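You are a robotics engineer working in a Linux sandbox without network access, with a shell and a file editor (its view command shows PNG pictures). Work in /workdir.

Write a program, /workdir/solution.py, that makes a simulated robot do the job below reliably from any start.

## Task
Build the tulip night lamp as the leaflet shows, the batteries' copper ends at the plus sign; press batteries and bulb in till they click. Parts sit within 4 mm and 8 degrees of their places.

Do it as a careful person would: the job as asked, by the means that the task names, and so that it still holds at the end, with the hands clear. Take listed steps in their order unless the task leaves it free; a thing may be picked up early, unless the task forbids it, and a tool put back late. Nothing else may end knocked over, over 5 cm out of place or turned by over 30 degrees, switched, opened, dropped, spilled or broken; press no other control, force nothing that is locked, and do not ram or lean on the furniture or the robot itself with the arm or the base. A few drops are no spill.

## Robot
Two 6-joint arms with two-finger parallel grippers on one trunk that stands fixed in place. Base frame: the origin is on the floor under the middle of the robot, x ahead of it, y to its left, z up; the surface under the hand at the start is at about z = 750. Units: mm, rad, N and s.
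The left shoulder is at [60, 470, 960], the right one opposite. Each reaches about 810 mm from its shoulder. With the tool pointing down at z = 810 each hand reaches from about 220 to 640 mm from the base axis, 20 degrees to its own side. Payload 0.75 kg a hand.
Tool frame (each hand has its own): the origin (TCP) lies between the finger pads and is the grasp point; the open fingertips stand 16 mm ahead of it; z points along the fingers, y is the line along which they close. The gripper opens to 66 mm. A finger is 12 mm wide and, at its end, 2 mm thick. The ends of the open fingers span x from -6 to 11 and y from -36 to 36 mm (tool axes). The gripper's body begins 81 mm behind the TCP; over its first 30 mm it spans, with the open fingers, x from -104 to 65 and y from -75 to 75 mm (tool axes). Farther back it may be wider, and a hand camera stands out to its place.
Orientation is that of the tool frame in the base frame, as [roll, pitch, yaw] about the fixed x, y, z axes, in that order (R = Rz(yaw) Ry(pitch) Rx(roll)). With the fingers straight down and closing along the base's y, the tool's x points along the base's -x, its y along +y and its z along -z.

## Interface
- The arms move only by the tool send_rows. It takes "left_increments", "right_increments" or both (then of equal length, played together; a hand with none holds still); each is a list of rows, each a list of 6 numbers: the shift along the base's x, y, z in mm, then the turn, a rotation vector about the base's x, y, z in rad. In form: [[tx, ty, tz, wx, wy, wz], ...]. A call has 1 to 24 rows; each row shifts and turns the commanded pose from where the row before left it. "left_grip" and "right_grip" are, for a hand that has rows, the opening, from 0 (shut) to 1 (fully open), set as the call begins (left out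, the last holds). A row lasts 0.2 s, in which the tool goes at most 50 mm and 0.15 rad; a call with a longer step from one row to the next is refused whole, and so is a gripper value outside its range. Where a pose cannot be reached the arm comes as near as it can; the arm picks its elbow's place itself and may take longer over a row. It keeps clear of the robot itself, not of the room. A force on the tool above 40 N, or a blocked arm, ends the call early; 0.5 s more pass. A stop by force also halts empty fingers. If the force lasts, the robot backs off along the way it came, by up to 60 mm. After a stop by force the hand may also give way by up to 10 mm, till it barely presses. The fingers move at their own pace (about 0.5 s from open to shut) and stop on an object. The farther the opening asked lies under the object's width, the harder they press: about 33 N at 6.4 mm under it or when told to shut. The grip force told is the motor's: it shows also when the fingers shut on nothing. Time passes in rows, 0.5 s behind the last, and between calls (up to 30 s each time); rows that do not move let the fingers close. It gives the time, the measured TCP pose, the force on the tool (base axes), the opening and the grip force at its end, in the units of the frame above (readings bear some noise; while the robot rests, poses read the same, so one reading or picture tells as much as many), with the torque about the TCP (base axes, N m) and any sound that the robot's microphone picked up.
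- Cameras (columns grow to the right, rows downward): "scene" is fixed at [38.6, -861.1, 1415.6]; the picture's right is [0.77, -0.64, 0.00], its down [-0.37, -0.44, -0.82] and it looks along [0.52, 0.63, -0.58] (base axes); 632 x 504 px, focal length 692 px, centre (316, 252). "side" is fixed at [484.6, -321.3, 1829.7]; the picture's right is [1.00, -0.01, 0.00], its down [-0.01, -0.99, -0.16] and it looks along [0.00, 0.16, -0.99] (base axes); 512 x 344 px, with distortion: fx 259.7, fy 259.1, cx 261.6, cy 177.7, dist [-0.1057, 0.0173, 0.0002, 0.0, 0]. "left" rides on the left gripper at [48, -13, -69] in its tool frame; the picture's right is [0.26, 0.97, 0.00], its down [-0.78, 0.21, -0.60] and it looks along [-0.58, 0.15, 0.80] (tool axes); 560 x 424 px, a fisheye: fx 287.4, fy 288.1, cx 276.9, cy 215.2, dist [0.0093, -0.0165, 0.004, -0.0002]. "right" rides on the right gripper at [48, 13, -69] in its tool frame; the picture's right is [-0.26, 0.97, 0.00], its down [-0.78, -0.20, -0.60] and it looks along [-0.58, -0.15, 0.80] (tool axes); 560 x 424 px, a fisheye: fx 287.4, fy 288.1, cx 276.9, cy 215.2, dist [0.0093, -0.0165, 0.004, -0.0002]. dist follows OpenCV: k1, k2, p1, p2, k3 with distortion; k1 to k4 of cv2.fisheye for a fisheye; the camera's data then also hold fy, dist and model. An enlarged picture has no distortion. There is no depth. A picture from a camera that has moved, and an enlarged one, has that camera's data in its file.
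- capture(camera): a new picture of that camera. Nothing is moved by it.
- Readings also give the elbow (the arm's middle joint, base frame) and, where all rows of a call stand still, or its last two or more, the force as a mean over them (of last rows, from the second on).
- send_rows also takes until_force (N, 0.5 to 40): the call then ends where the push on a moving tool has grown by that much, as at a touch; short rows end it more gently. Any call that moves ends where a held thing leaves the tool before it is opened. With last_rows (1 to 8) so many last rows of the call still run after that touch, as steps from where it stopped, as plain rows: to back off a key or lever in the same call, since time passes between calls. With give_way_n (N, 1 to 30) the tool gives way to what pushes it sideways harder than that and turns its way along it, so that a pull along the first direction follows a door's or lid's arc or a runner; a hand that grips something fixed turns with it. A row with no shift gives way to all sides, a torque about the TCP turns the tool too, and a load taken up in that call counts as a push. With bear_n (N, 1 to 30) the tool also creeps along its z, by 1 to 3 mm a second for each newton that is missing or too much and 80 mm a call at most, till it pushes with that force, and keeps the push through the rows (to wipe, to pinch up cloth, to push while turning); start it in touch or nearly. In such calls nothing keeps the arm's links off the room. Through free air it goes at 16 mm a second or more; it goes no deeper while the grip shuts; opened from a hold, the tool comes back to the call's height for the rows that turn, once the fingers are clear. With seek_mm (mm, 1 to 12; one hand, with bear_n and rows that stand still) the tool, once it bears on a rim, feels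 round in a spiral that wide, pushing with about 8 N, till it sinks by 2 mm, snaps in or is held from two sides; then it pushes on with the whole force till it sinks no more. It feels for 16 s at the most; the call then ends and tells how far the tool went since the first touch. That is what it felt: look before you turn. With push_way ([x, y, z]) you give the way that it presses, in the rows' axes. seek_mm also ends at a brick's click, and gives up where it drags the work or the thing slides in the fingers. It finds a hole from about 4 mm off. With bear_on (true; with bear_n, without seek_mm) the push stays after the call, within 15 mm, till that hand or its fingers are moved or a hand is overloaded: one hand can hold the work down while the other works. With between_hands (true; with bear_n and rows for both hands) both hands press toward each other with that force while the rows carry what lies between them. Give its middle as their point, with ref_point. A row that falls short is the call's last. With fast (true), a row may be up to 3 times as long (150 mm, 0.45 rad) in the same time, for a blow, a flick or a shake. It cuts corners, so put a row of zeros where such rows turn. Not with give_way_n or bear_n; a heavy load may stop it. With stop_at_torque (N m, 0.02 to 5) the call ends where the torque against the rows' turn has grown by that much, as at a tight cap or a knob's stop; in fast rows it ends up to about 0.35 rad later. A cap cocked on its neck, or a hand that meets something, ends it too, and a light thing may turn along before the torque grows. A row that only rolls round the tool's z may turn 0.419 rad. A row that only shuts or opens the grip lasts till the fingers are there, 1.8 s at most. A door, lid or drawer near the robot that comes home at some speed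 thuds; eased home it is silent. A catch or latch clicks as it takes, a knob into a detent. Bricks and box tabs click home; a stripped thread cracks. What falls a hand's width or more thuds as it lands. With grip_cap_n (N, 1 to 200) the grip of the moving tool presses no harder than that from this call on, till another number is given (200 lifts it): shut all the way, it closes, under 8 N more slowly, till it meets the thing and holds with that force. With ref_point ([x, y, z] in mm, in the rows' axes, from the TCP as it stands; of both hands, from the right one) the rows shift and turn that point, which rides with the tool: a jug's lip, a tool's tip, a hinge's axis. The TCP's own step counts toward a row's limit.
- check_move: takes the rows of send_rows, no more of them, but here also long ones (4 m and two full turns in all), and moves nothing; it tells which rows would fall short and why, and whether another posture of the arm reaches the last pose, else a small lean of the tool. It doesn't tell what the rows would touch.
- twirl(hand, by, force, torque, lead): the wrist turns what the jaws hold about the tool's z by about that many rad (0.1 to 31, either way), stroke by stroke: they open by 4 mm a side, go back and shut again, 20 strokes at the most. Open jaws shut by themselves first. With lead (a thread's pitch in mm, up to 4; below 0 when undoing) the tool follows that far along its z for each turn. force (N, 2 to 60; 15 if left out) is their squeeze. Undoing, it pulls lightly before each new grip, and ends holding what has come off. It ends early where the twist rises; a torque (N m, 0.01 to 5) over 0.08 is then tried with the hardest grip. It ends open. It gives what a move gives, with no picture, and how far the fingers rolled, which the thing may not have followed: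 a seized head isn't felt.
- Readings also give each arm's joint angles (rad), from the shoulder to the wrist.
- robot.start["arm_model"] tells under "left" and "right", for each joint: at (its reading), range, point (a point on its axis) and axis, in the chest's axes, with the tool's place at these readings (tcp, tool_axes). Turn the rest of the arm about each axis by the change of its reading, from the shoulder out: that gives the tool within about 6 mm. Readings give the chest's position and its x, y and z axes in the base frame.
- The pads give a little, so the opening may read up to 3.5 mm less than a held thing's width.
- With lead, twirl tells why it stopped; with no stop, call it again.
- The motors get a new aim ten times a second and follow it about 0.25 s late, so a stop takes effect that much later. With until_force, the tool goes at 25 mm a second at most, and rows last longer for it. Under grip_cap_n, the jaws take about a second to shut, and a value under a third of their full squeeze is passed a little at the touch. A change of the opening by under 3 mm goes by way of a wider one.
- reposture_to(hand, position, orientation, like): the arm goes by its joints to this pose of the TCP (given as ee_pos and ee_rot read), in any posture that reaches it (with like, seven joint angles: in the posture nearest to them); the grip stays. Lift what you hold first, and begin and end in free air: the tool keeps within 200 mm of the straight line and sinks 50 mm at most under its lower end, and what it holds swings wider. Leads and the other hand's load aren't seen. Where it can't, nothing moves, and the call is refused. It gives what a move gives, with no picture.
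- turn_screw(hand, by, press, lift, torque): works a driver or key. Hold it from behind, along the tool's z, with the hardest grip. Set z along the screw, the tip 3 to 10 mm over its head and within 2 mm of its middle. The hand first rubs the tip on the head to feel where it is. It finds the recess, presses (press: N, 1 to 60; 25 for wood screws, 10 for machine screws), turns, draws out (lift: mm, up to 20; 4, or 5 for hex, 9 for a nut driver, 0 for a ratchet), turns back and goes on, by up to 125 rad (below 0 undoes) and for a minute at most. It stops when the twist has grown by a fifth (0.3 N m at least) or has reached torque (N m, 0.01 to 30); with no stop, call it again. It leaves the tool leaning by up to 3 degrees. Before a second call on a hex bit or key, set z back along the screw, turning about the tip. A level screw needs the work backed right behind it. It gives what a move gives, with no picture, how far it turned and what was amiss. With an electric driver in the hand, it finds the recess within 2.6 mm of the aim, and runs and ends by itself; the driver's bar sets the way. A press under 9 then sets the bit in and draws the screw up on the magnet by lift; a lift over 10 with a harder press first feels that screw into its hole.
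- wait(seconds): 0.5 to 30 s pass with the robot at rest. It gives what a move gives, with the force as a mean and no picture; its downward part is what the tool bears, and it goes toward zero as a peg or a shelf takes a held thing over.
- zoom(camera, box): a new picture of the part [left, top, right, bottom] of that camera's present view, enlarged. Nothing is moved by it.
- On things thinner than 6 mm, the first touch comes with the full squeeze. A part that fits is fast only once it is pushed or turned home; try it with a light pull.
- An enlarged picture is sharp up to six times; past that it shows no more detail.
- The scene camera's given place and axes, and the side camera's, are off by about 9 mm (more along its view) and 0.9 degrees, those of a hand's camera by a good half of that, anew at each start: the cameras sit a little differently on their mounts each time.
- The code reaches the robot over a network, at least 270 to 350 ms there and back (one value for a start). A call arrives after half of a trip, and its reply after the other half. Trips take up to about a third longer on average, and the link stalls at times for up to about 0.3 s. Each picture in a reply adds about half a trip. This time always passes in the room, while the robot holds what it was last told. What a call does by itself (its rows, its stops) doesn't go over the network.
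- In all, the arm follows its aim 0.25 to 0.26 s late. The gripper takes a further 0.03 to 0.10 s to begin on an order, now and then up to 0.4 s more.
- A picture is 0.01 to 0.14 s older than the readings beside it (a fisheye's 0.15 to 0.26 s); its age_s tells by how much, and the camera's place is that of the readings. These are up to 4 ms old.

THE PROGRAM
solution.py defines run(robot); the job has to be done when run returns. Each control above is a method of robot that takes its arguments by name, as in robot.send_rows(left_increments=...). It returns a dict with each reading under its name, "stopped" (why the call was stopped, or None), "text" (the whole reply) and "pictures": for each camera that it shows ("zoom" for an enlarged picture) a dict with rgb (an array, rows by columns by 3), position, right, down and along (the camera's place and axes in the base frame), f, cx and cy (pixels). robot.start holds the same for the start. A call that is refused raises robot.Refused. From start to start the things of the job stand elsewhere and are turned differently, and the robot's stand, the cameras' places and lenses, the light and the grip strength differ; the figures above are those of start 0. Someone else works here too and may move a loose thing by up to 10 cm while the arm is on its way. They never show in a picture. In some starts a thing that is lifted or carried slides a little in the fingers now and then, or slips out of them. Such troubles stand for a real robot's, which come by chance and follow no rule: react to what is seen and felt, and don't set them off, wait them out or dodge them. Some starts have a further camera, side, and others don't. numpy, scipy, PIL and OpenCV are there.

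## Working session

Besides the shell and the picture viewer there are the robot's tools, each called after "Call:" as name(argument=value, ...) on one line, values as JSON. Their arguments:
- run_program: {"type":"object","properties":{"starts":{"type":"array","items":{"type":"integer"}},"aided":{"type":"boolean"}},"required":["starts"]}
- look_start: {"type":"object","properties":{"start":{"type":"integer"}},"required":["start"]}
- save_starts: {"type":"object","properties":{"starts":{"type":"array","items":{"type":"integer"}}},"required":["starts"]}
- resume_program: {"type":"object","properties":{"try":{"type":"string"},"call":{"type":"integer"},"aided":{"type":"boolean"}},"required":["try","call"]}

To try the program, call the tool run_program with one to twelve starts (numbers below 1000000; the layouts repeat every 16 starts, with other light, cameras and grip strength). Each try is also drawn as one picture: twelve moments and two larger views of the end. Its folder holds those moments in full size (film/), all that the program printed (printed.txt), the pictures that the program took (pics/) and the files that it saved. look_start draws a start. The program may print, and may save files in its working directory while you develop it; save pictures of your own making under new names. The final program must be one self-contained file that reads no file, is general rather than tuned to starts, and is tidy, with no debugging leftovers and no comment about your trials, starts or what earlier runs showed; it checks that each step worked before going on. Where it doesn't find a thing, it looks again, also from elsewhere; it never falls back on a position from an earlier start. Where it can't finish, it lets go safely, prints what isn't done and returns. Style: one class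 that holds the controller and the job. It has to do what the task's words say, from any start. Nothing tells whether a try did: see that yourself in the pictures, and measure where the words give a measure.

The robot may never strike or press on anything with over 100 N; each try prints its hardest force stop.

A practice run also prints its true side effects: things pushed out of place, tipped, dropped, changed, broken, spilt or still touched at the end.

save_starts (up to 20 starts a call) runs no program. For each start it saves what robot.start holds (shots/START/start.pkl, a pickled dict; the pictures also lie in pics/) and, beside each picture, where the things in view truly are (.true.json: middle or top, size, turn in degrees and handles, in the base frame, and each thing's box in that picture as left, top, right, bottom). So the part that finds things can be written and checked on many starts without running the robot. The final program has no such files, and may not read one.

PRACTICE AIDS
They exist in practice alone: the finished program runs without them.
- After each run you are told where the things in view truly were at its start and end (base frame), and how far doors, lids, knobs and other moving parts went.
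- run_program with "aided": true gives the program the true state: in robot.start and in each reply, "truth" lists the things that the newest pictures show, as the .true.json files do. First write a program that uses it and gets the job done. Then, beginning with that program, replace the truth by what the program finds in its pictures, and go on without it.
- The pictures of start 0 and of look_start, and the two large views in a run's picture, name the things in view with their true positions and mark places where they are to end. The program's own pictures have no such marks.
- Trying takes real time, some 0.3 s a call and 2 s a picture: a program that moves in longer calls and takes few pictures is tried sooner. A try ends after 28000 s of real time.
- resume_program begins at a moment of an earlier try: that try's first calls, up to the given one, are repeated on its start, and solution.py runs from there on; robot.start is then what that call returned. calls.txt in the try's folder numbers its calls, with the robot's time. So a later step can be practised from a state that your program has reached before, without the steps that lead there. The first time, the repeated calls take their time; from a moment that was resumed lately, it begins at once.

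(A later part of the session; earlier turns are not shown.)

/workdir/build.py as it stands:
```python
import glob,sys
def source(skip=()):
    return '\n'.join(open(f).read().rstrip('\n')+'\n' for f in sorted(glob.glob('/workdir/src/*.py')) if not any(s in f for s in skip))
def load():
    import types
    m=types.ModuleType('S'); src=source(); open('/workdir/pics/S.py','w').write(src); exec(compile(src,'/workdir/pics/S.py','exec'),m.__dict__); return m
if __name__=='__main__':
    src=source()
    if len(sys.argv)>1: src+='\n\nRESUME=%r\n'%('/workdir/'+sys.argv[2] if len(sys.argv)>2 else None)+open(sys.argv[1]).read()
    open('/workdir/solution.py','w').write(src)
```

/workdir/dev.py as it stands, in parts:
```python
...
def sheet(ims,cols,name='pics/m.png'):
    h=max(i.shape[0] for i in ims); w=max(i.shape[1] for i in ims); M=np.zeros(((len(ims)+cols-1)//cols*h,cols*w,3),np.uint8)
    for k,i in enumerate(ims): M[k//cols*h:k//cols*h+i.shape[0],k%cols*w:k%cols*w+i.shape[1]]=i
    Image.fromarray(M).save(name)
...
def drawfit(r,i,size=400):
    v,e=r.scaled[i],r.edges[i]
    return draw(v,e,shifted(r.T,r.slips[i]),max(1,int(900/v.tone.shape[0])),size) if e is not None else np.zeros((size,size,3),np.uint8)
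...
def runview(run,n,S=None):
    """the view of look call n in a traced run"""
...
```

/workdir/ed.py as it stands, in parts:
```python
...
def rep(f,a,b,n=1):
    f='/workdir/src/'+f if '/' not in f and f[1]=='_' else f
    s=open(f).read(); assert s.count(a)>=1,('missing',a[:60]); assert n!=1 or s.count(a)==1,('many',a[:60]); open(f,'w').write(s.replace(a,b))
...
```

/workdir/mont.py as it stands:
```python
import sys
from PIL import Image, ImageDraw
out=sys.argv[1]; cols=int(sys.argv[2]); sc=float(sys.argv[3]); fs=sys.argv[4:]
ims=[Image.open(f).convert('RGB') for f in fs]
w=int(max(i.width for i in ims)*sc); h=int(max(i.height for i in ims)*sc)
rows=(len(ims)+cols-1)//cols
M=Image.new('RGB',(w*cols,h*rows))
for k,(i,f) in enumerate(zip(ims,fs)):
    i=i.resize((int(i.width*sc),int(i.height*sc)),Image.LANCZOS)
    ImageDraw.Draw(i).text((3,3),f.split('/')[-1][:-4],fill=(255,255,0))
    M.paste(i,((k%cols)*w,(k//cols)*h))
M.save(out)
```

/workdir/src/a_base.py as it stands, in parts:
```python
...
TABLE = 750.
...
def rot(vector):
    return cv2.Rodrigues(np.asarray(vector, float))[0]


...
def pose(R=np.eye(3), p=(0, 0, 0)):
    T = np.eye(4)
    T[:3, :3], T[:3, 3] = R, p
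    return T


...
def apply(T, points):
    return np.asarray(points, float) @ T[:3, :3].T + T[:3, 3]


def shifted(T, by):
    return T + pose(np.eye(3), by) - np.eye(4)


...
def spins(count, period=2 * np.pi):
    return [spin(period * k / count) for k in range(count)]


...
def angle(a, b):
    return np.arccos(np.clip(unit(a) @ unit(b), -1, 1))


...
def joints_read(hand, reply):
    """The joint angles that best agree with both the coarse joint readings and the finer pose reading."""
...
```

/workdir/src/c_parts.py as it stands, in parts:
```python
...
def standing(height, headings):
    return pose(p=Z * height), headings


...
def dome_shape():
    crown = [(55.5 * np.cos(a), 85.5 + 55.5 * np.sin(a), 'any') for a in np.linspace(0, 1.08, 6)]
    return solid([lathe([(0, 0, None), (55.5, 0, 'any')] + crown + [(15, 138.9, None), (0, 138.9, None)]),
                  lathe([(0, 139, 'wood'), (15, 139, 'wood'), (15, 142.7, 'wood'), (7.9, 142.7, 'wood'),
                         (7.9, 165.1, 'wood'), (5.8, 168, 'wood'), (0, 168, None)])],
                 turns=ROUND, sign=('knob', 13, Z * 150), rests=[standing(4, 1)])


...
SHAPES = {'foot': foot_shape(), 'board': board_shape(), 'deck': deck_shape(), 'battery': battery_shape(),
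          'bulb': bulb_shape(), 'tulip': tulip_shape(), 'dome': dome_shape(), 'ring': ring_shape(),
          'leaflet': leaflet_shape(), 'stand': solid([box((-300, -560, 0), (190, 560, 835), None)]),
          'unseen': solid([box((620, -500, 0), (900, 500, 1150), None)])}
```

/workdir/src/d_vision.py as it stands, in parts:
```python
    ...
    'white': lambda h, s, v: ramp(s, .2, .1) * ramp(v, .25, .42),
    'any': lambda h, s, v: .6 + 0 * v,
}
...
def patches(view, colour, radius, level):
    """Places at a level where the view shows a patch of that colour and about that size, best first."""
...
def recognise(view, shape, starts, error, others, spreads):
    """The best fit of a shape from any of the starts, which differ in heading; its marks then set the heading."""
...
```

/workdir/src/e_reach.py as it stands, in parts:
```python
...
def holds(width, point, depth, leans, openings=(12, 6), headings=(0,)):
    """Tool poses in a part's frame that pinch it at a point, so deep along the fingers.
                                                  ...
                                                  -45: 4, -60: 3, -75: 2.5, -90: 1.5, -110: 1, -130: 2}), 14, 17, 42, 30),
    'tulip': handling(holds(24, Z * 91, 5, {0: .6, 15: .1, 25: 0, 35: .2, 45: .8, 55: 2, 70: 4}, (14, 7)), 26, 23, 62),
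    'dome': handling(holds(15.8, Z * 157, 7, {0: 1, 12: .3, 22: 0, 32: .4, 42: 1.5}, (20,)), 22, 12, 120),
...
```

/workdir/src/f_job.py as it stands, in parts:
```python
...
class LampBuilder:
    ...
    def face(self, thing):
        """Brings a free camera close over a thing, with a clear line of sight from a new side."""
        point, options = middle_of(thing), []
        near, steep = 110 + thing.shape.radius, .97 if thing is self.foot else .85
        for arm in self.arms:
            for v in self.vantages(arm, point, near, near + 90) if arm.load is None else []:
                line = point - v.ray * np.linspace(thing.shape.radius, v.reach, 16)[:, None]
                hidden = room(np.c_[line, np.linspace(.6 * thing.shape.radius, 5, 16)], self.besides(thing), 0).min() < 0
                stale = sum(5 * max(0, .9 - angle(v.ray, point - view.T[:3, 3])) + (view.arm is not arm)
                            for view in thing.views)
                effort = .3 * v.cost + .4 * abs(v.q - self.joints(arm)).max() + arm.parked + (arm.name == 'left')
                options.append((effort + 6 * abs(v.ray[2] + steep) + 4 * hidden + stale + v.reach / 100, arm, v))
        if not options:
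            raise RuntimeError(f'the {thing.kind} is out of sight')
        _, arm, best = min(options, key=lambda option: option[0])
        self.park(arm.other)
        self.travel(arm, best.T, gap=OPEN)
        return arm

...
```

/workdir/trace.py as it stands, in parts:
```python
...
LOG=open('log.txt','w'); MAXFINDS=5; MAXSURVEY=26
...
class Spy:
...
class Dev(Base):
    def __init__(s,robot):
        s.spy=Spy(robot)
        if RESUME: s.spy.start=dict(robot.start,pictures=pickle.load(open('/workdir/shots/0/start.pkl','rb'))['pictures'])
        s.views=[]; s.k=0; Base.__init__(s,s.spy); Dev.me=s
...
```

View /workdir/pics/m2.png

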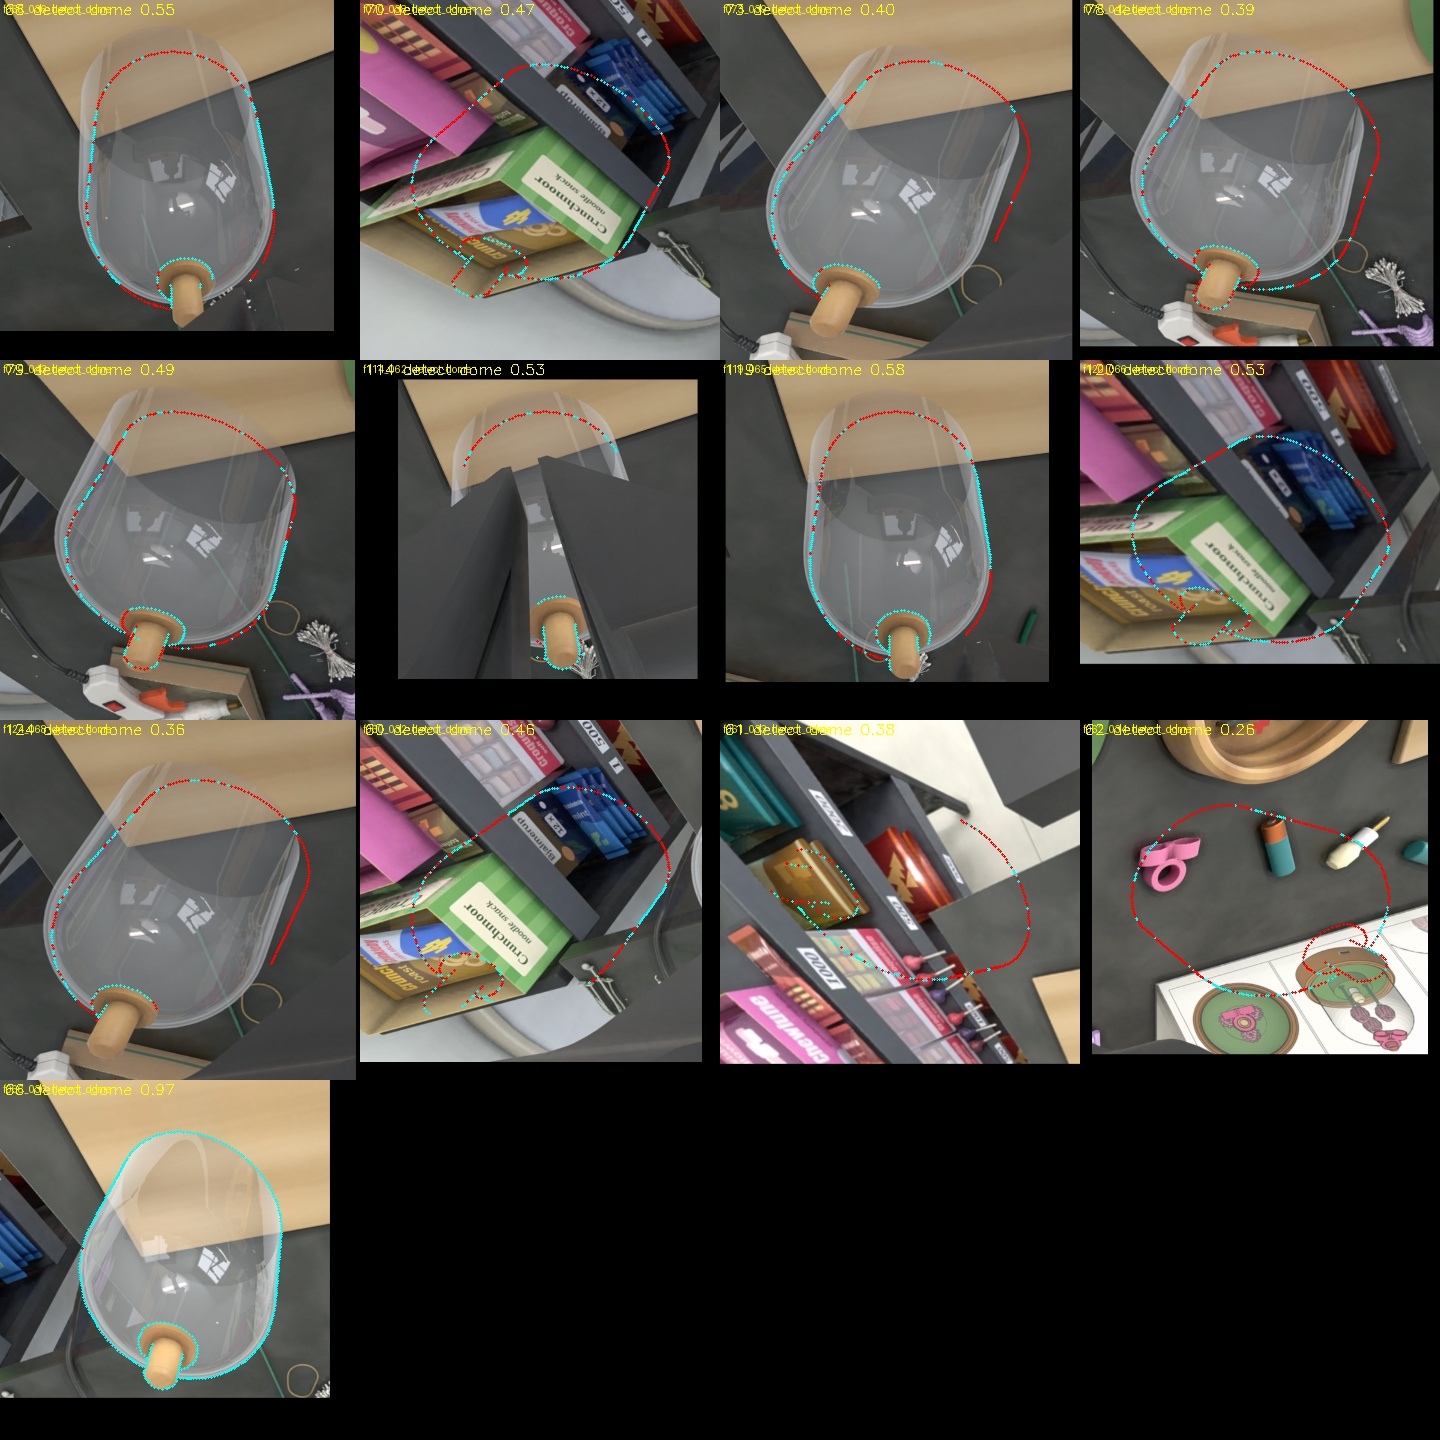

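```bash
cd /workdir && sed -n '/install battery/,/install tulip/p' runs/015_start4/log.txt | grep -v ' mv ' | cut -c1-170; python3 - <<'E'
import json,glob
for s in range(16):
    f=glob.glob(f'shots/{s}/pics/*scene*.true.json')[0]
    d=json.load(open(f)); d=d if isinstance(d,list) else d.get('things',d)
    print(s,[ (t.get('centre'),t.get('size'),t.get('tilt')) for t in d if t['name']=='clear dome'])
E
```

```text
[66 175s] === install battery
[69 187s] fit find battery 0.77 moved [-1.2  2.7 -1.8  1.8 -1.1  0.4] vs [ 7.7  4.5 -3.8]
[73 202s] fit track battery 0.65 moved [-0.3 -1.6  3.7 -2.1  0.4 -0.2] vs [ 7.3  2.9 -0.1]
[73 202s] plan battery [278.7 215.5 764.9] left cost 7.1 via [378.7 -59.4 757. ] lean -75 gap 26
[77 224s] fit track battery 0.73 moved [ 1.   0.6  0.8  0.3  0.3 -0. ] vs [8.3 3.5 0.7]
[83 236s] picked True
[86 245s] fit held battery 0.83 moved [ 0.8 -0.4 -0.  -2.8 -1.5  1. ] vs [10.8  4.1  0.5]
[95 259s] sunk -0.39
[97 260s] fit held battery 0.85 moved [-0.1  0.1  0.1  0.5  0.3 -0.2] vs [11.3  4.7 -0.2]
[97 260s] seated 3.28 0.62 False
[99 266s] placed True
[101 270s] fit find battery 0.86 moved [ 2.6  1.6 -0.8  0.   0.  -0.1] vs [10.7  4.3  0.2]
[103 275s] fit track battery 0.85 moved [ 0.3 -0.3  0.4  0.2  0.1 -0. ] vs [11.   3.9  0.6]
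[103 275s] plan battery [383.6 -60.4 757.6] right cost 1.0 final lean -90 gap 26
[107 290s] fit track battery 0.89 moved [-0.4 -0.3 -0.3 -0.7  1.2  0. ] vs [10.6  3.6  0.3]
[115 307s] picked True
[118 314s] fit track foot 0.91 moved [-0.1 -0.8 -0.5 -0.  -0.   0.1] vs [10.7  3.   0.4]
[118 314s] fit held battery 0.75 moved [-0.2  0.2 -0.   0.1 -0.5  0.1] vs [11.7  3.1  0.5]
[121 320s] fit track foot 0.92 moved [-0.1  0.1  0.3 -0.  -0.1  0.1] vs [10.6  3.   0.7]
[121 320s] fit held battery 0.67 moved [-0.3 -0.1  0.6 -0.2  0.5  0.7] vs [10.9  3.6  0.4]
[125 329s] sunk 4.05
[126 330s]   ! right None snap F [1.3 0.4 9.4]
[127 332s] seated 0.57 0.75 True
[129 335s] placed True
[130 335s] fit track foot 0.92 moved [-0.3  0.2 -0.6 -0.   0.  -0.1] vs [10.3  3.2  0.2]
[130 335s] fit track battery 0.80 moved [-0.3 -0.   0.1 -0.3  0.9 -0.5] vs [11.2  3.1  0.5]
[130 335s] checked True 0.75 1.03
[130 335s] === install battery
[132 343s] fit find battery 0.68 moved [ 2.6  1.2 -2.5  1.5  6.7  0. ] vs [11.   8.6 -7.1]
[134 343s] fit detect battery 0.68 moved [ -2.7   2.5  -5.3   0.8   6.1 -13.2] vs [11.7  9.2 -7.2]
[136 353s] fit find battery 0.83 moved [-1.1  0.2  4.1  2.   8.9  1.6] vs [ 7.3  7.5 -0.5]
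[138 358s] fit track battery 0.62 moved [-0.2 -1.5  0.  -0.4  1.5  0.5] vs [ 7.1  6.  -0.4]
[138 358s] plan battery [425.7  86.9 761.4] left cost 10.0 via [304.4  90.6 765. ] lean -90 gap 26
[142 378s] fit track battery 0.79 moved [ 2.1 -0.7  0.9  0.1  0.3  0.2] vs [9.2 5.3 0.5]
[149 391s] picked True
[152 400s] fit held battery 0.83 moved [ 0.1 -0.6 -0.1 -0.2  0.1  0.9] vs [10.   3.1  0.7]
[158 410s] sunk 0.78
[160 411s] fit held battery 0.72 moved [ 0.1  0.3  0.5 -0.3  0.2  0.2] vs [9.4 3.4 0.3]
[160 411s] seated 2.72 0.77 False
[162 417s] placed True
[164 422s] fit find battery 0.73 moved [ 0.1 -0.3 -1.1  1.5 -0.7  1. ] vs [9.4 3.3 0.5]
[167 433s] fit track battery 0.59 moved [-0.5  0.3 -0.6 -0.3  0.  -0. ] vs [ 8.9  3.6 -0.2]
[167 433s] plan battery [306.2  90.2 764.8] right cost 4.9 final lean 120 gap 26
[171 449s] fit track battery 0.63 moved [ 0.7 -0.4 -2.1  1.8  2.4  0. ] vs [ 9.6  3.2 -2.3]
[180 466s] picked True
[183 477s] fit track foot 0.85 moved [ 1.6  0.   0.  -0.1 -0.   0.1] vs [11.9  3.3  0.2]
[183 477s] fit held battery 0.57 moved [-0.1  0.4  0.4 -0.3  0.8  0. ] vs [10.3  3.4 -1.1]
[186 485s] fit track foot 0.80 moved [ 0.1 -0.1  0.  -0.  -0.1 -0. ] vs [12.   3.2  0.2]
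[186 485s] fit held battery 0.51 moved [ 0.1  0.2 -0.1 -0.1  0.4  0.2] vs [11.2  3.4 -1.4]
[194 501s]   ! right None snap F [-5.8 -6.4 12.4]
[194 501s] sunk -0.59
[195 502s] seated 1.72 0.44 True
[197 506s] placed True
[198 506s] fit track foot 0.78 moved [ 0.6  0.3 -0.3  0.1  0.   0.1] vs [12.5  3.5 -0.2]
[198 506s] fit track battery 0.77 moved [-1.8 -0.  -2.2 -0.5  1.4  0.3] vs [10.6  3.5 -3.3]
[198 506s] checked True 3.03 1.49
[198 506s] === install deck
[200 514s] fit find deck 0.79 moved [ 0.  -2.8  1.8  0.1  0.1  0.7] vs [14.   3.4  2.2]
[200 514s] plan deck [ 296.1 -326.7  760.2] right cost 0.3 final lean -0 gap 66
[202 520s] fit track deck 0.88 moved [ 0.  -0.2  0.6  0.1  0.1 -1. ] vs [14.1  3.2  2.8]
[210 536s] picked True
[212 542s] fit track foot 0.81 moved [-1.  -0.8  0.7 -0.  -0.   0. ] vs [11.6  2.7  0.5]
[212 542s] fit held deck 0.80 moved [-0.1  0.2 -0.  -0.   0.2 -0.1] vs [11.6  2.7  1.6]
[215 547s] fit track foot 0.78 moved [ 0.1  0.2 -0.  -0.  -0.   0. ] vs [11.6  2.8  0.5]
[215 547s] fit held deck 0.80 moved [-0.   0.   0.   0.   0.  -0.2] vs [11.4  2.5  1.1]
[220 555s] sunk 1.56
[222 557s] fit track foot 0.92 moved [ 0.   0.1 -0.1  0.  -0.1  0. ] vs [11.6  3.   0.4]
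[222 557s] fit held deck 0.81 moved [-0.  -0.1  0.  -0.5  0.1  0.1] vs [10.9  3.1  0.4]
[222 557s] seated 1.85 0.49 False
[224 562s] placed True
[225 562s] fit track foot 0.93 moved [-0.1  0.4 -0.1  0.1 -0.   0. ] vs [11.5  3.3  0.3]
[225 562s] fit track deck 0.85 moved [ 0.1  1.2  1.2 -0.   0.  -0.5] vs [11.7  3.3  1.1]
[225 562s] checked True 1.61 0.49
[225 562s] === install bulb
[228 574s] fit find bulb 0.83 moved [-1.3 -3.9  3.7  1.2  0.1  0.2] vs [ 8.2  3.1 -0.2]
[230 579s] fit track bulb 0.65 moved [-0.7  0.7  0.4  0.5  0.1  0.2] vs [ 7.6  3.8 -0. ]
[230 579s] plan bulb [290.4 179.2 763.2] left cost 6.2 final lean 75 gap 28
[235 598s] fit track bulb 0.89 moved [ 1.5  0.8  0.4  0.  -0.   0. ] vs [9.1 4.6 0.3]
[241 610s] picked False
[243 615s] fit find bulb 0.79 moved [ 0.  -0.2 -0.1 -0.4 -0.1 -0.1] vs [8.1 4.4 0.4]
[246 625s] fit track bulb 0.86 moved [ 0.8 -0.6  0.3 -0.   0.   0. ] vs [8.9 3.9 0.7]
[246 625s] plan bulb [292.7 179.3 763.8] left cost 8.8 via [315.3 109.5 763.2] lean 90 gap 40
[248 638s] fit track bulb 0.84 moved [-0.3  0.7 -0.3 -0.1 -0.  -0. ] vs [8.6 4.6 0.4]
[254 650s] picked True
[256 654s] fit held bulb 0.88 moved [-0.6 -1.9  2.9  0.4 -0.3 -0.3] vs [10.2  3.1 -1.5]
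[262 664s] sunk 0.15
[264 665s] fit held bulb 0.82 moved [-0.1  0.5  1.3  1.3 -0.7  0.3] vs [10.6  4.  -1.1]
[264 665s] seated 2.01 2.3 False
[266 670s] placed True
[268 675s] fit find bulb 0.84 moved [ 0.2  1.3 -3.3 -2.4  1.6  4.2] vs [9.9 3.8 0.1]
[271 686s] fit track bulb 0.89 moved [-0.3  0.8  0.9  0.5 -0.2  0.2] vs [9.6 4.6 0.8]
[271 686s] plan bulb [317.4 111.9 763.7] left cost 1.1 final lean 55 gap 28
[274 695s] fit track bulb 0.85 moved [-0.1 -0.2 -0.3 -0.1  0.  -0. ] vs [9.5 4.4 0.5]
[280 707s] picked True
[283 717s] fit track deck 0.76 moved [ 0.5  0.4 -0.1  0.3  0.   0. ] vs [12.3  3.6  1. ]
[283 717s] fit held bulb 0.85 moved [ 0.2  0.1 -0.2  0.5  0.2  0. ] vs [11.9  3.4 -0.8]
[286 722s] fit track deck 0.77 moved [ 0.   0.1 -0.1  0.2  0.  -0. ] vs [12.3  3.7  0.8]
[286 722s] fit held bulb 0.84 moved [ 0.  -0.1 -0.  -0.   0.1 -0. ] vs [11.5  3.2 -0.7]
[291 730s] sunk 4.67
[292 732s]   ! left None snap F [-0.6 -1.9  9.4]
[293 733s] seated 1.58 0.53 True
[295 738s] placed True
[296 738s] fit track deck 0.75 moved [ 0.3 -1.2 -0.1 -0.   0.  -0. ] vs [11.6  3.5  0.7]
[296 738s] fit track bulb 0.87 moved [ 0.3 -2.  -0.3 -1.1  0.5  0. ] vs [11.7  3.  -0.9]
[296 738s] checked True 0.44 1.22
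[296 738s] === install tulip
0 [([485.0, -574.0, 842.0], [111.0, 111.0, 168.0], 0)]
1 [([395.0, -330.0, 842.0], [111.0, 111.0, 168.0], 0)]
2 [([452.0, -523.0, 842.0], [111.0, 111.0, 168.0], 0)]
3 [([539.0, -327.0, 834.0], [111.0, 111.0, 168.0], 0)]
4 [([300.0, -516.0, 842.0], [111.0, 111.0, 168.0], 0)]
5 [([460.0, -567.0, 841.0], [111.0, 111.0, 168.0], 8)]
6 [([397.0, -516.0, 842.0], [111.0, 111.0, 168.0], 0)]
7 [([546.0, -305.0, 834.0], [111.0, 111.0, 168.0], 0)]
8 [([528.0, -593.0, 842.0], [111.0, 111.0, 168.0], 0)]
9 [([383.0, -495.0, 842.0], [111.0, 111.0, 168.0], 0)]
10 [([582.0, -571.0, 840.0], [111.0, 111.0, 168.0], 7)]
11 [([425.0, -650.0, 842.0], [111.0, 111.0, 168.0], 0)]
12 [([286.0, -589.0, 842.0], [111.0, 111.0, 168.0], 0)]
13 [([514.0, -314.0, 839.0], [111.0, 111.0, 168.0], 5)]
14 [([391.0, -428.0, 842.0], [111.0, 111.0, 168.0], 0)]
15 [([373.0, -506.0, 842.0], [111.0, 111.0, 168.0], 0)]
```

```bash
cd /workdir && sed -n '/^\[230 /,/^\[254 /p' runs/015_start4/log.txt | cut -c1-170; python3 - <<'E'
import pickle
V=pickle.load(open('runs/015_start4/views.pkl','rb'))
last=None
for v in V:
    b=[t for t in v['truth'] if t['name']=='tulip board']
    if b and b[0]['centre']!=last: last=b[0]['centre']; print(v['n'],last)
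E
python3 mont.py pics/m.png 4 1 runs/015_start4/f{132,136,138,142,171,183,186,198,228,230,235,243}*.jpg
```

```text
[230 579s] fit track bulb 0.65 moved [-0.7  0.7  0.4  0.5  0.1  0.2] vs [ 7.6  3.8 -0. ]
[230 579s] plan bulb [290.4 179.2 763.2] left cost 6.2 final lean 75 gap 28
[231 587s]     mv r [ -23.5 -561.9  238.7  -20.    33.2 -179.4] -> [ 409.4 -277.4 1072.1] F [5.  2.9 0.7] gap 66.0
[232 590s]     mv r [ -23.5 -561.9  238.7  -20.    33.2 -179.4] -> [ 302.2 -435.  1083.9] F [3.3 0.  1. ] gap 66.0
[233 596s]     mv l [   3.9 -297.4 -285.8   15.2    2.8  -83.1] -> [286.8 128.3 813.3] F [-0.5 -1.1  1.6] gap 27.8
[234 598s]     mv l [   3.9 -297.4 -285.8   15.2    2.8  -83.1] -> [289.2 132.  800.8] F [ 0.5 -0.4  1.2] gap 27.8
[235 598s] fit track bulb 0.89 moved [ 1.5  0.8  0.4  0.  -0.   0. ] vs [9.1 4.6 0.3]
[236 602s]     mv l [ 3.1  6.2  0.6 -0.7 -0.1  1.3] -> [292.7 137.8 801.4] F [ 0.2 -0.7  1.3] gap 27.8
[237 603s]     mv l [ 0.7  1.8 -6.3  0.   0.   0. ] -> [293.9 139.8 795.3] F [ 0.1 -1.   2. ] gap 27.8
[238 605s]     mv l [ 0.   0.6 -8.7  0.   0.   0. ] -> [293.2 140.8 786.6] F [ 0.7 -1.8  2. ] gap 27.8
[239 606s]     mv l [ 0.8 -0.4 -8.5  0.   0.   0. ] -> [293.3 141.  781.6] F [-2.5  1.5 11.5] gap 27.9
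[240 608s]     mv l [ 0.6 -0.6 -3.6  0.   0.   0. ] -> [293.5 140.9 781.7] F [-5.5  5.2 19.3] gap 28.1
[241 610s]     mv l [ 2.9 -7.  53.8 -1.7 -0.6  0.1] -> [293.9 141.  811. ] F [-0.1  0.7 -3. ] gap 27.9
[241 610s] picked False
[243 615s] fit find bulb 0.79 moved [ 0.  -0.2 -0.1 -0.4 -0.1 -0.1] vs [8.1 4.4 0.4]
[246 625s] fit track bulb 0.86 moved [ 0.8 -0.6  0.3 -0.   0.   0. ] vs [8.9 3.9 0.7]
[246 625s] plan bulb [292.7 179.3 763.8] left cost 8.8 via [315.3 109.5 763.2] lean 90 gap 40
[247 638s]     mv l [ 10.7 -30.6 -27.6  12.3   9.6  71.6] -> [291.2 136.6 806.6] F [-0.5 -0.7  2.2] gap 39.9
[248 638s] fit track bulb 0.84 moved [-0.3  0.7 -0.3 -0.1 -0.  -0. ] vs [8.6 4.6 0.4]
[249 642s]     mv l [ 2.3  4.4 -4.3  1.7  0.8  0.3] -> [293.4 140.3 802.2] F [ 0.9 -0.5  3. ] gap 39.9
[250 643s]     mv l [ 1.   1.9 -5.5  0.   0.   0. ] -> [294.5 142.6 796.1] F [ 0.3 -0.8  2.4] gap 39.9
[251 645s]     mv l [ 0.4  0.6 -8.5  0.   0.   0. ] -> [295.2 142.7 787.4] F [ 0.3 -1.5  3. ] gap 39.9
[252 646s]     mv l [-0.3  0.4 -8.3  0.   0.   0. ] -> [294.4 143.7 779.6] F [ 0.6 -1.1  1.8] gap 39.9
[253 648s]     mv l [0. 0. 0. 0. 0. 0.] -> [294.3 143.1 779.2] F [-0.6 -2.5  4. ] gap 14.7
[254 650s]     mv l [ 3.5 -6.9 58.5 -1.6 -0.8  0.1] -> [295.3 144.2 821.3] F [-0.1  1.3 -3. ] gap 14.7
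3 [318.0, 95.0, 764.0]
160 [317.0, 95.0, 764.0]
183 [316.0, 94.0, 764.0]
256 [321.0, 98.0, 764.0]
264 [320.0, 97.0, 764.0]
268 [316.0, 99.0, 764.0]
342 [316.0, 100.0, 764.0]
```

View /workdir/pics/m.png

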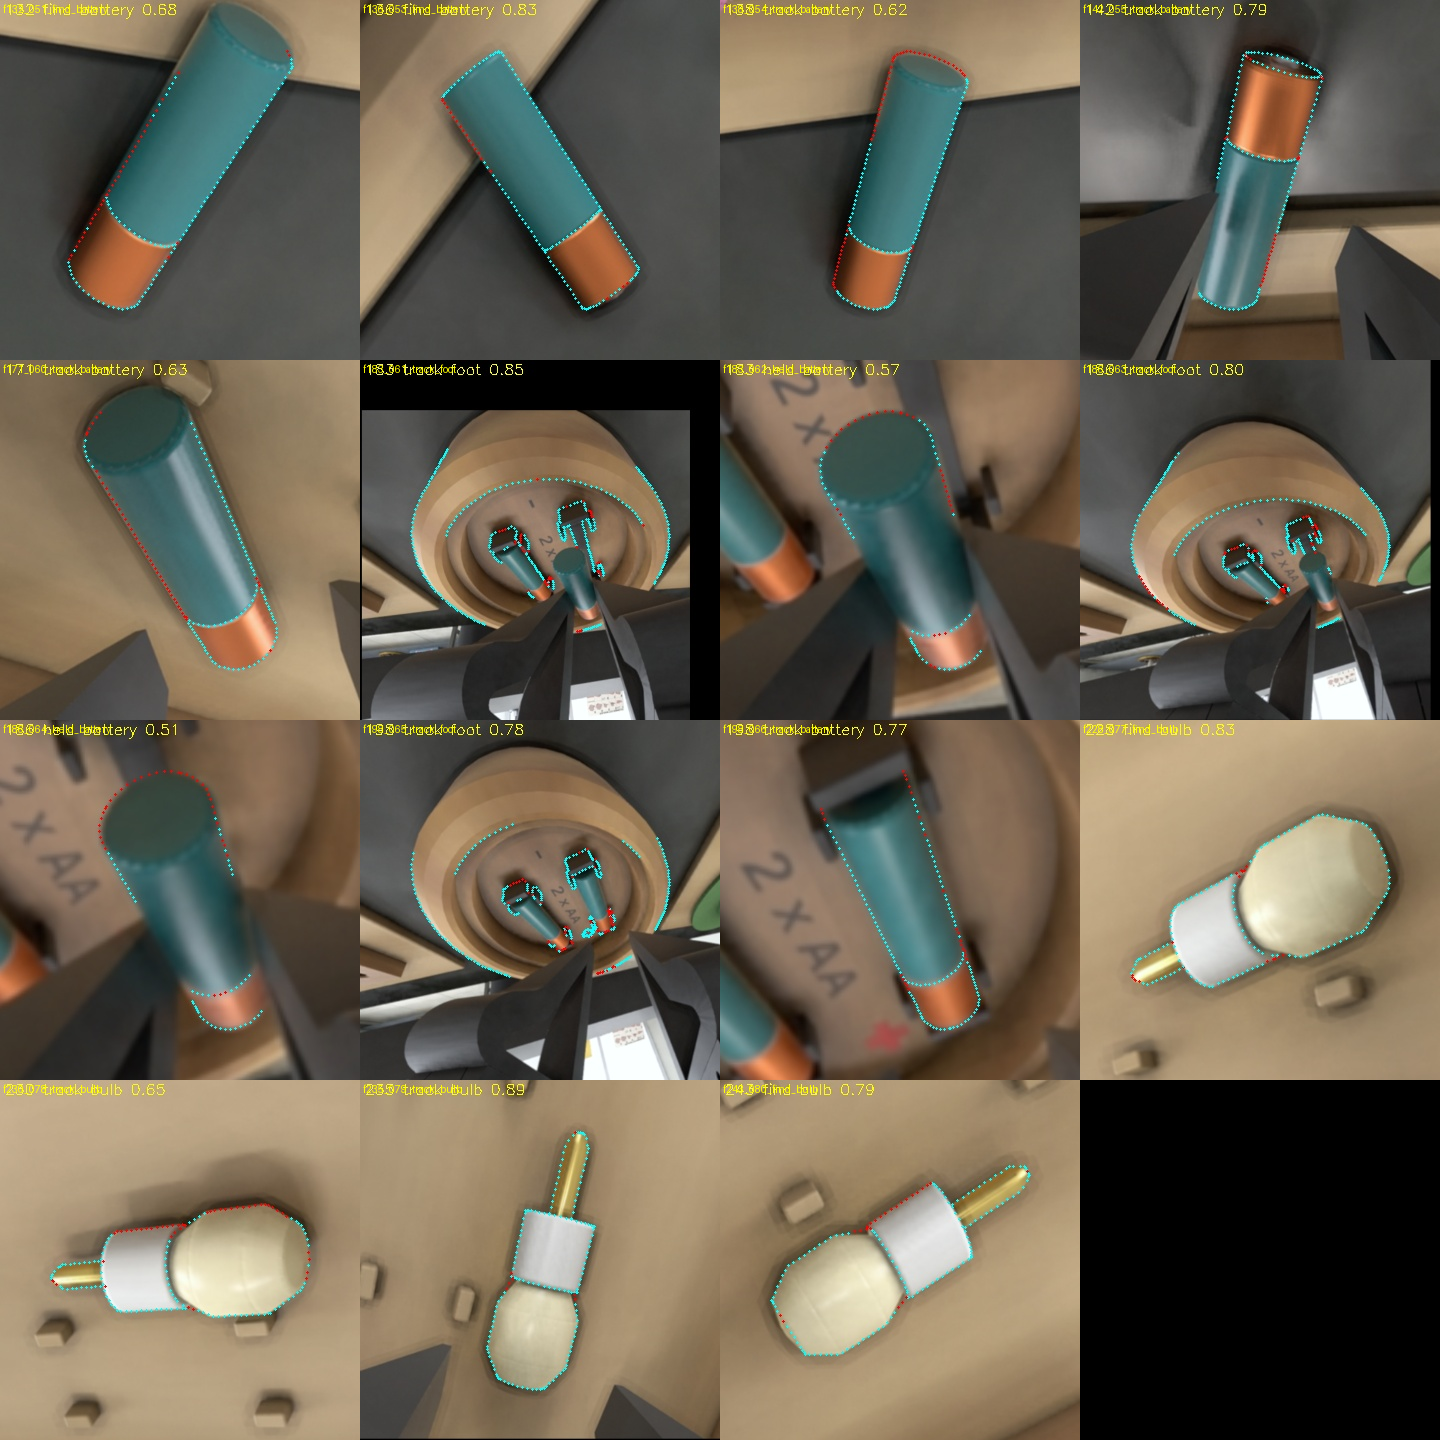

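```bash
cd /workdir && cat > e1.py <<'E'
from ed import *
rep('e_reach.py',"holds(24, Z * 91, 5, {0: .6, 15: .1, 25: 0, 35: .2, 45: .8, 55: 2, 70: 4}, (14, 7))","holds(13, Z * 91, 5, {0: .6, 15: .1, 25: 0, 35: .2, 45: .8, 55: 2, 70: 4}, (23, 17))")
rep('c_parts.py',"85.5 + 55.5 * np.sin(a), 'any')","85.5 + 55.5 * np.sin(a), 'glass')")
rep('c_parts.py',"(55.5, 0, 'any')]","(55.5, 0, 'glass')]")
rep('c_parts.py',"sign=('knob', 13, Z * 150), rests=[standing(4, 1)])","sign=('knob', 13, Z * 150), rests=[(pose(rot(Y * .08), Z * 7), 8)])")
rep('d_vision.py',"    'any': lambda","    'glass': lambda h, s, v: np.sqrt(v * (1 - s)),\n    'any': lambda")
rep('f_job.py',"        near, steep = 110 + thing.shape.radius, .97 if thing is self.foot else .85\n","        near, steep = 110 + thing.shape.radius, {'foot': .97, 'tulip': .7}.get(thing.kind, .85)\n")
# auto resume
rep('trace.py',"        s.spy=Spy(robot)\n        if RESUME:","""        s.spy=Spy(robot); global RESUME; RESUME=None
        if robot.start['clock']>1:
            import glob
            q=np.r_[joints_read('right',robot.start),joints_read('left',robot.start)]
            c=[(np.abs(np.concatenate([a['q'] for a in pickle.load(open(f,'rb'))['arms']])-q).max(),-int(f.split('/')[3][:3]),f) for f in glob.glob('/workdir/runs/*/state_*.pkl') if int(f.split('/')[3][:3])>=15]
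            RESUME=min(c,key=lambda x:(round(x[0],3),x[1]))[2]; print(RESUME,min(c)[0],file=LOG)
        if RESUME:""")
E
python3 e1.py && cat > b7.py <<'E'
from dev import *
ims=[]
for run,ns in (('015_start5',(68,73,78,119,124,129,70,120,121,63)),('015_start11',(66,60))):
  for n in ns:
    v=runview(run,n); shape=SHAPES['dome']; rest,h=shape.rests[0]; off=apply(rest,shape.sign[2])
    pl=patches(v,'knob',13,TABLE+off[2])
    if not pl: print(n,'none'); continue
    starts=[pose(p=pl[0])@t@shifted(rest,-off) for t in spins(h)]
    t0=time.process_time(); r=recognise(v,shape,starts,6+13/3,[],[8,8,8,.07,.07,.15])
    tr=[t for t in v.rec['truth'] if t['name']=='clear dome']
    print(n,'%.2f'%r.share,apply(r.T,shape.middle),'tilt %.1f'%np.degrees(angle(r.T[:3,2],Z)),tr and tr[0]['centre'],'%.1fs'%(time.process_time()-t0)); ims.append(drawfit(r,0,360))
sheet(ims,4)
E
OMP_NUM_THREADS=1 python3 b7.py
```

```text
68 0.97 [ 455.48 -572.29  839.89] tilt 8.0 [460.0, -567.0, 841.0] 1.3s
73 0.96 [ 454.42 -572.76  839.52] tilt 8.1 [460.0, -567.0, 841.0] 1.6s
78 0.96 [ 455.67 -572.23  840.3 ] tilt 8.0 [460.0, -567.0, 841.0] 1.5s
119 0.96 [ 455.91 -572.42  840.7 ] tilt 8.0 [460.0, -567.0, 841.0] 1.5s
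124 0.96 [ 454.93 -573.26  839.74] tilt 8.0 [460.0, -567.0, 841.0] 1.7s
129 0.97 [ 455.59 -572.1   840.44] tilt 8.0 [460.0, -567.0, 841.0] 1.7s
70 0.46 [ 397.12 -793.13  840.15] tilt 4.5 [460.0, -567.0, 841.0] 1.5s
120 0.52 [ 396.3  -808.68  840.52] tilt 5.8 [460.0, -567.0, 841.0] 1.6s
121 0.49 [ 396.42 -809.97  840.27] tilt 6.7 [460.0, -567.0, 841.0] 1.5s
63 0.35 [ 398.52 -807.05  847.6 ] tilt 5.2 [460.0, -567.0, 841.0] 1.5s
66 0.97 [ 416.26 -652.45  842.89] tilt 0.4 [425.0, -650.0, 842.0] 1.6s
60 0.43 [ 390.98 -819.98  846.48] tilt 7.6 [425.0, -650.0, 842.0] 1.7s
```

```bash
cd /workdir && python3 build.py trace.py && ls runs/015_start*/state*
```

```text
runs/015_start11/state_068.pkl
runs/015_start11/state_095.pkl
runs/015_start11/state_122.pkl
runs/015_start11/state_149.pkl
runs/015_start11/state_180.pkl
runs/015_start12/state_071.pkl
runs/015_start12/state_114.pkl
runs/015_start12/state_145.pkl
runs/015_start12/state_176.pkl
runs/015_start12/state_206.pkl
runs/015_start2/state_094.pkl
runs/015_start2/state_175.pkl
runs/015_start2/state_283.pkl
runs/015_start2/state_308.pkl
runs/015_start2/state_338.pkl
runs/015_start4/state_066.pkl
runs/015_start4/state_130.pkl
runs/015_start4/state_198.pkl
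runs/015_start4/state_225.pkl
runs/015_start4/state_296.pkl
runs/015_start7/state_068.pkl
runs/015_start7/state_129.pkl
runs/015_start7/state_169.pkl
runs/015_start7/state_197.pkl
runs/015_start7/state_229.pkl
```

Call:
resume_program(try="015_start11", call=180, aided=true)

```text
start 11: the program ran to its end; ended at 648 s after 68 calls; force stops 0; side effects: none; picture: runs/016_start11/film.png
truly, at the start (base frame, mm): wooden lamp foot middle [332.0, -251.0, 771.0], turned -3.0 degrees; green moss deck middle [321.0, -408.0, 770.0], turned 105.0 degrees; pink chenille tulip middle [377.0, 48.0, 810.0], turned -88.0 degrees; pink chenille tulip middle [379.0, -27.0, 810.0], turned -88.0 degrees; pink chenille tulip middle [382.0, -102.0, 810.0], turned -88.0 degrees; clear dome middle [425.0, -650.0, 842.0], turned -88.0 degrees; pink bow ring middle [452.0, -308.0, 757.0], turned -95.0 degrees; teal battery middle [513.0, -89.0, 757.0], turned 59.0 degrees; teal battery middle [464.0, -219.0, 757.0], turned -159.0 degrees; plug-in bulb middle [480.0, -156.0, 757.0], turned 36.0 degrees; tulip board middle [337.0, -28.0, 764.0], turned -88.0 degrees; green floral tape roll middle [510.0, 245.0, 756.0], turned -90.0 degrees; night lamp leaflet middle [686.0, -160.0, 926.0], turned -87.0 degrees; dome board middle [374.0, -544.0, 754.0], turned -98.0 degrees; pink pipe cleaner flower middle [608.0, 80.0, 769.0], turned -84.0 degrees; spare glue stick middle [475.0, 370.0, 753.0], turned -86.0 degrees
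truly, at the end (base frame, mm): wooden lamp foot middle [331.0, -250.0, 771.0], turned -4.0 degrees; green moss deck middle [332.0, -249.0, 792.0], turned 118.0 degrees; pink chenille tulip middle [260.0, -9.0, 767.0], turned -85.0 degrees; pink chenille tulip middle [380.0, -26.0, 810.0], turned -88.0 degrees; pink chenille tulip middle [381.0, -98.0, 810.0], turned -70.0 degrees; clear dome middle [425.0, -650.0, 842.0], turned -88.0 degrees; pink bow ring middle [452.0, -308.0, 757.0], turned -95.0 degrees; teal battery middle [330.0, -271.0, 769.0], turned -4.0 degrees; teal battery middle [333.0, -229.0, 769.0], turned -4.0 degrees; plug-in bulb middle [332.0, -249.0, 814.0], turned 28.0 degrees; dome board middle [374.0, -544.0, 754.0], turned -98.0 degrees; spare glue stick middle [475.0, 370.0, 753.0], turned -86.0 degrees; pliers middle [548.0, 348.0, 758.0], turned -80.0 degrees; green floral tape roll middle [510.0, 245.0, 756.0], turned -90.0 degrees
Stopped: the tulip would not go into its place. Not in the lamp: tulip, dome, ring.
```

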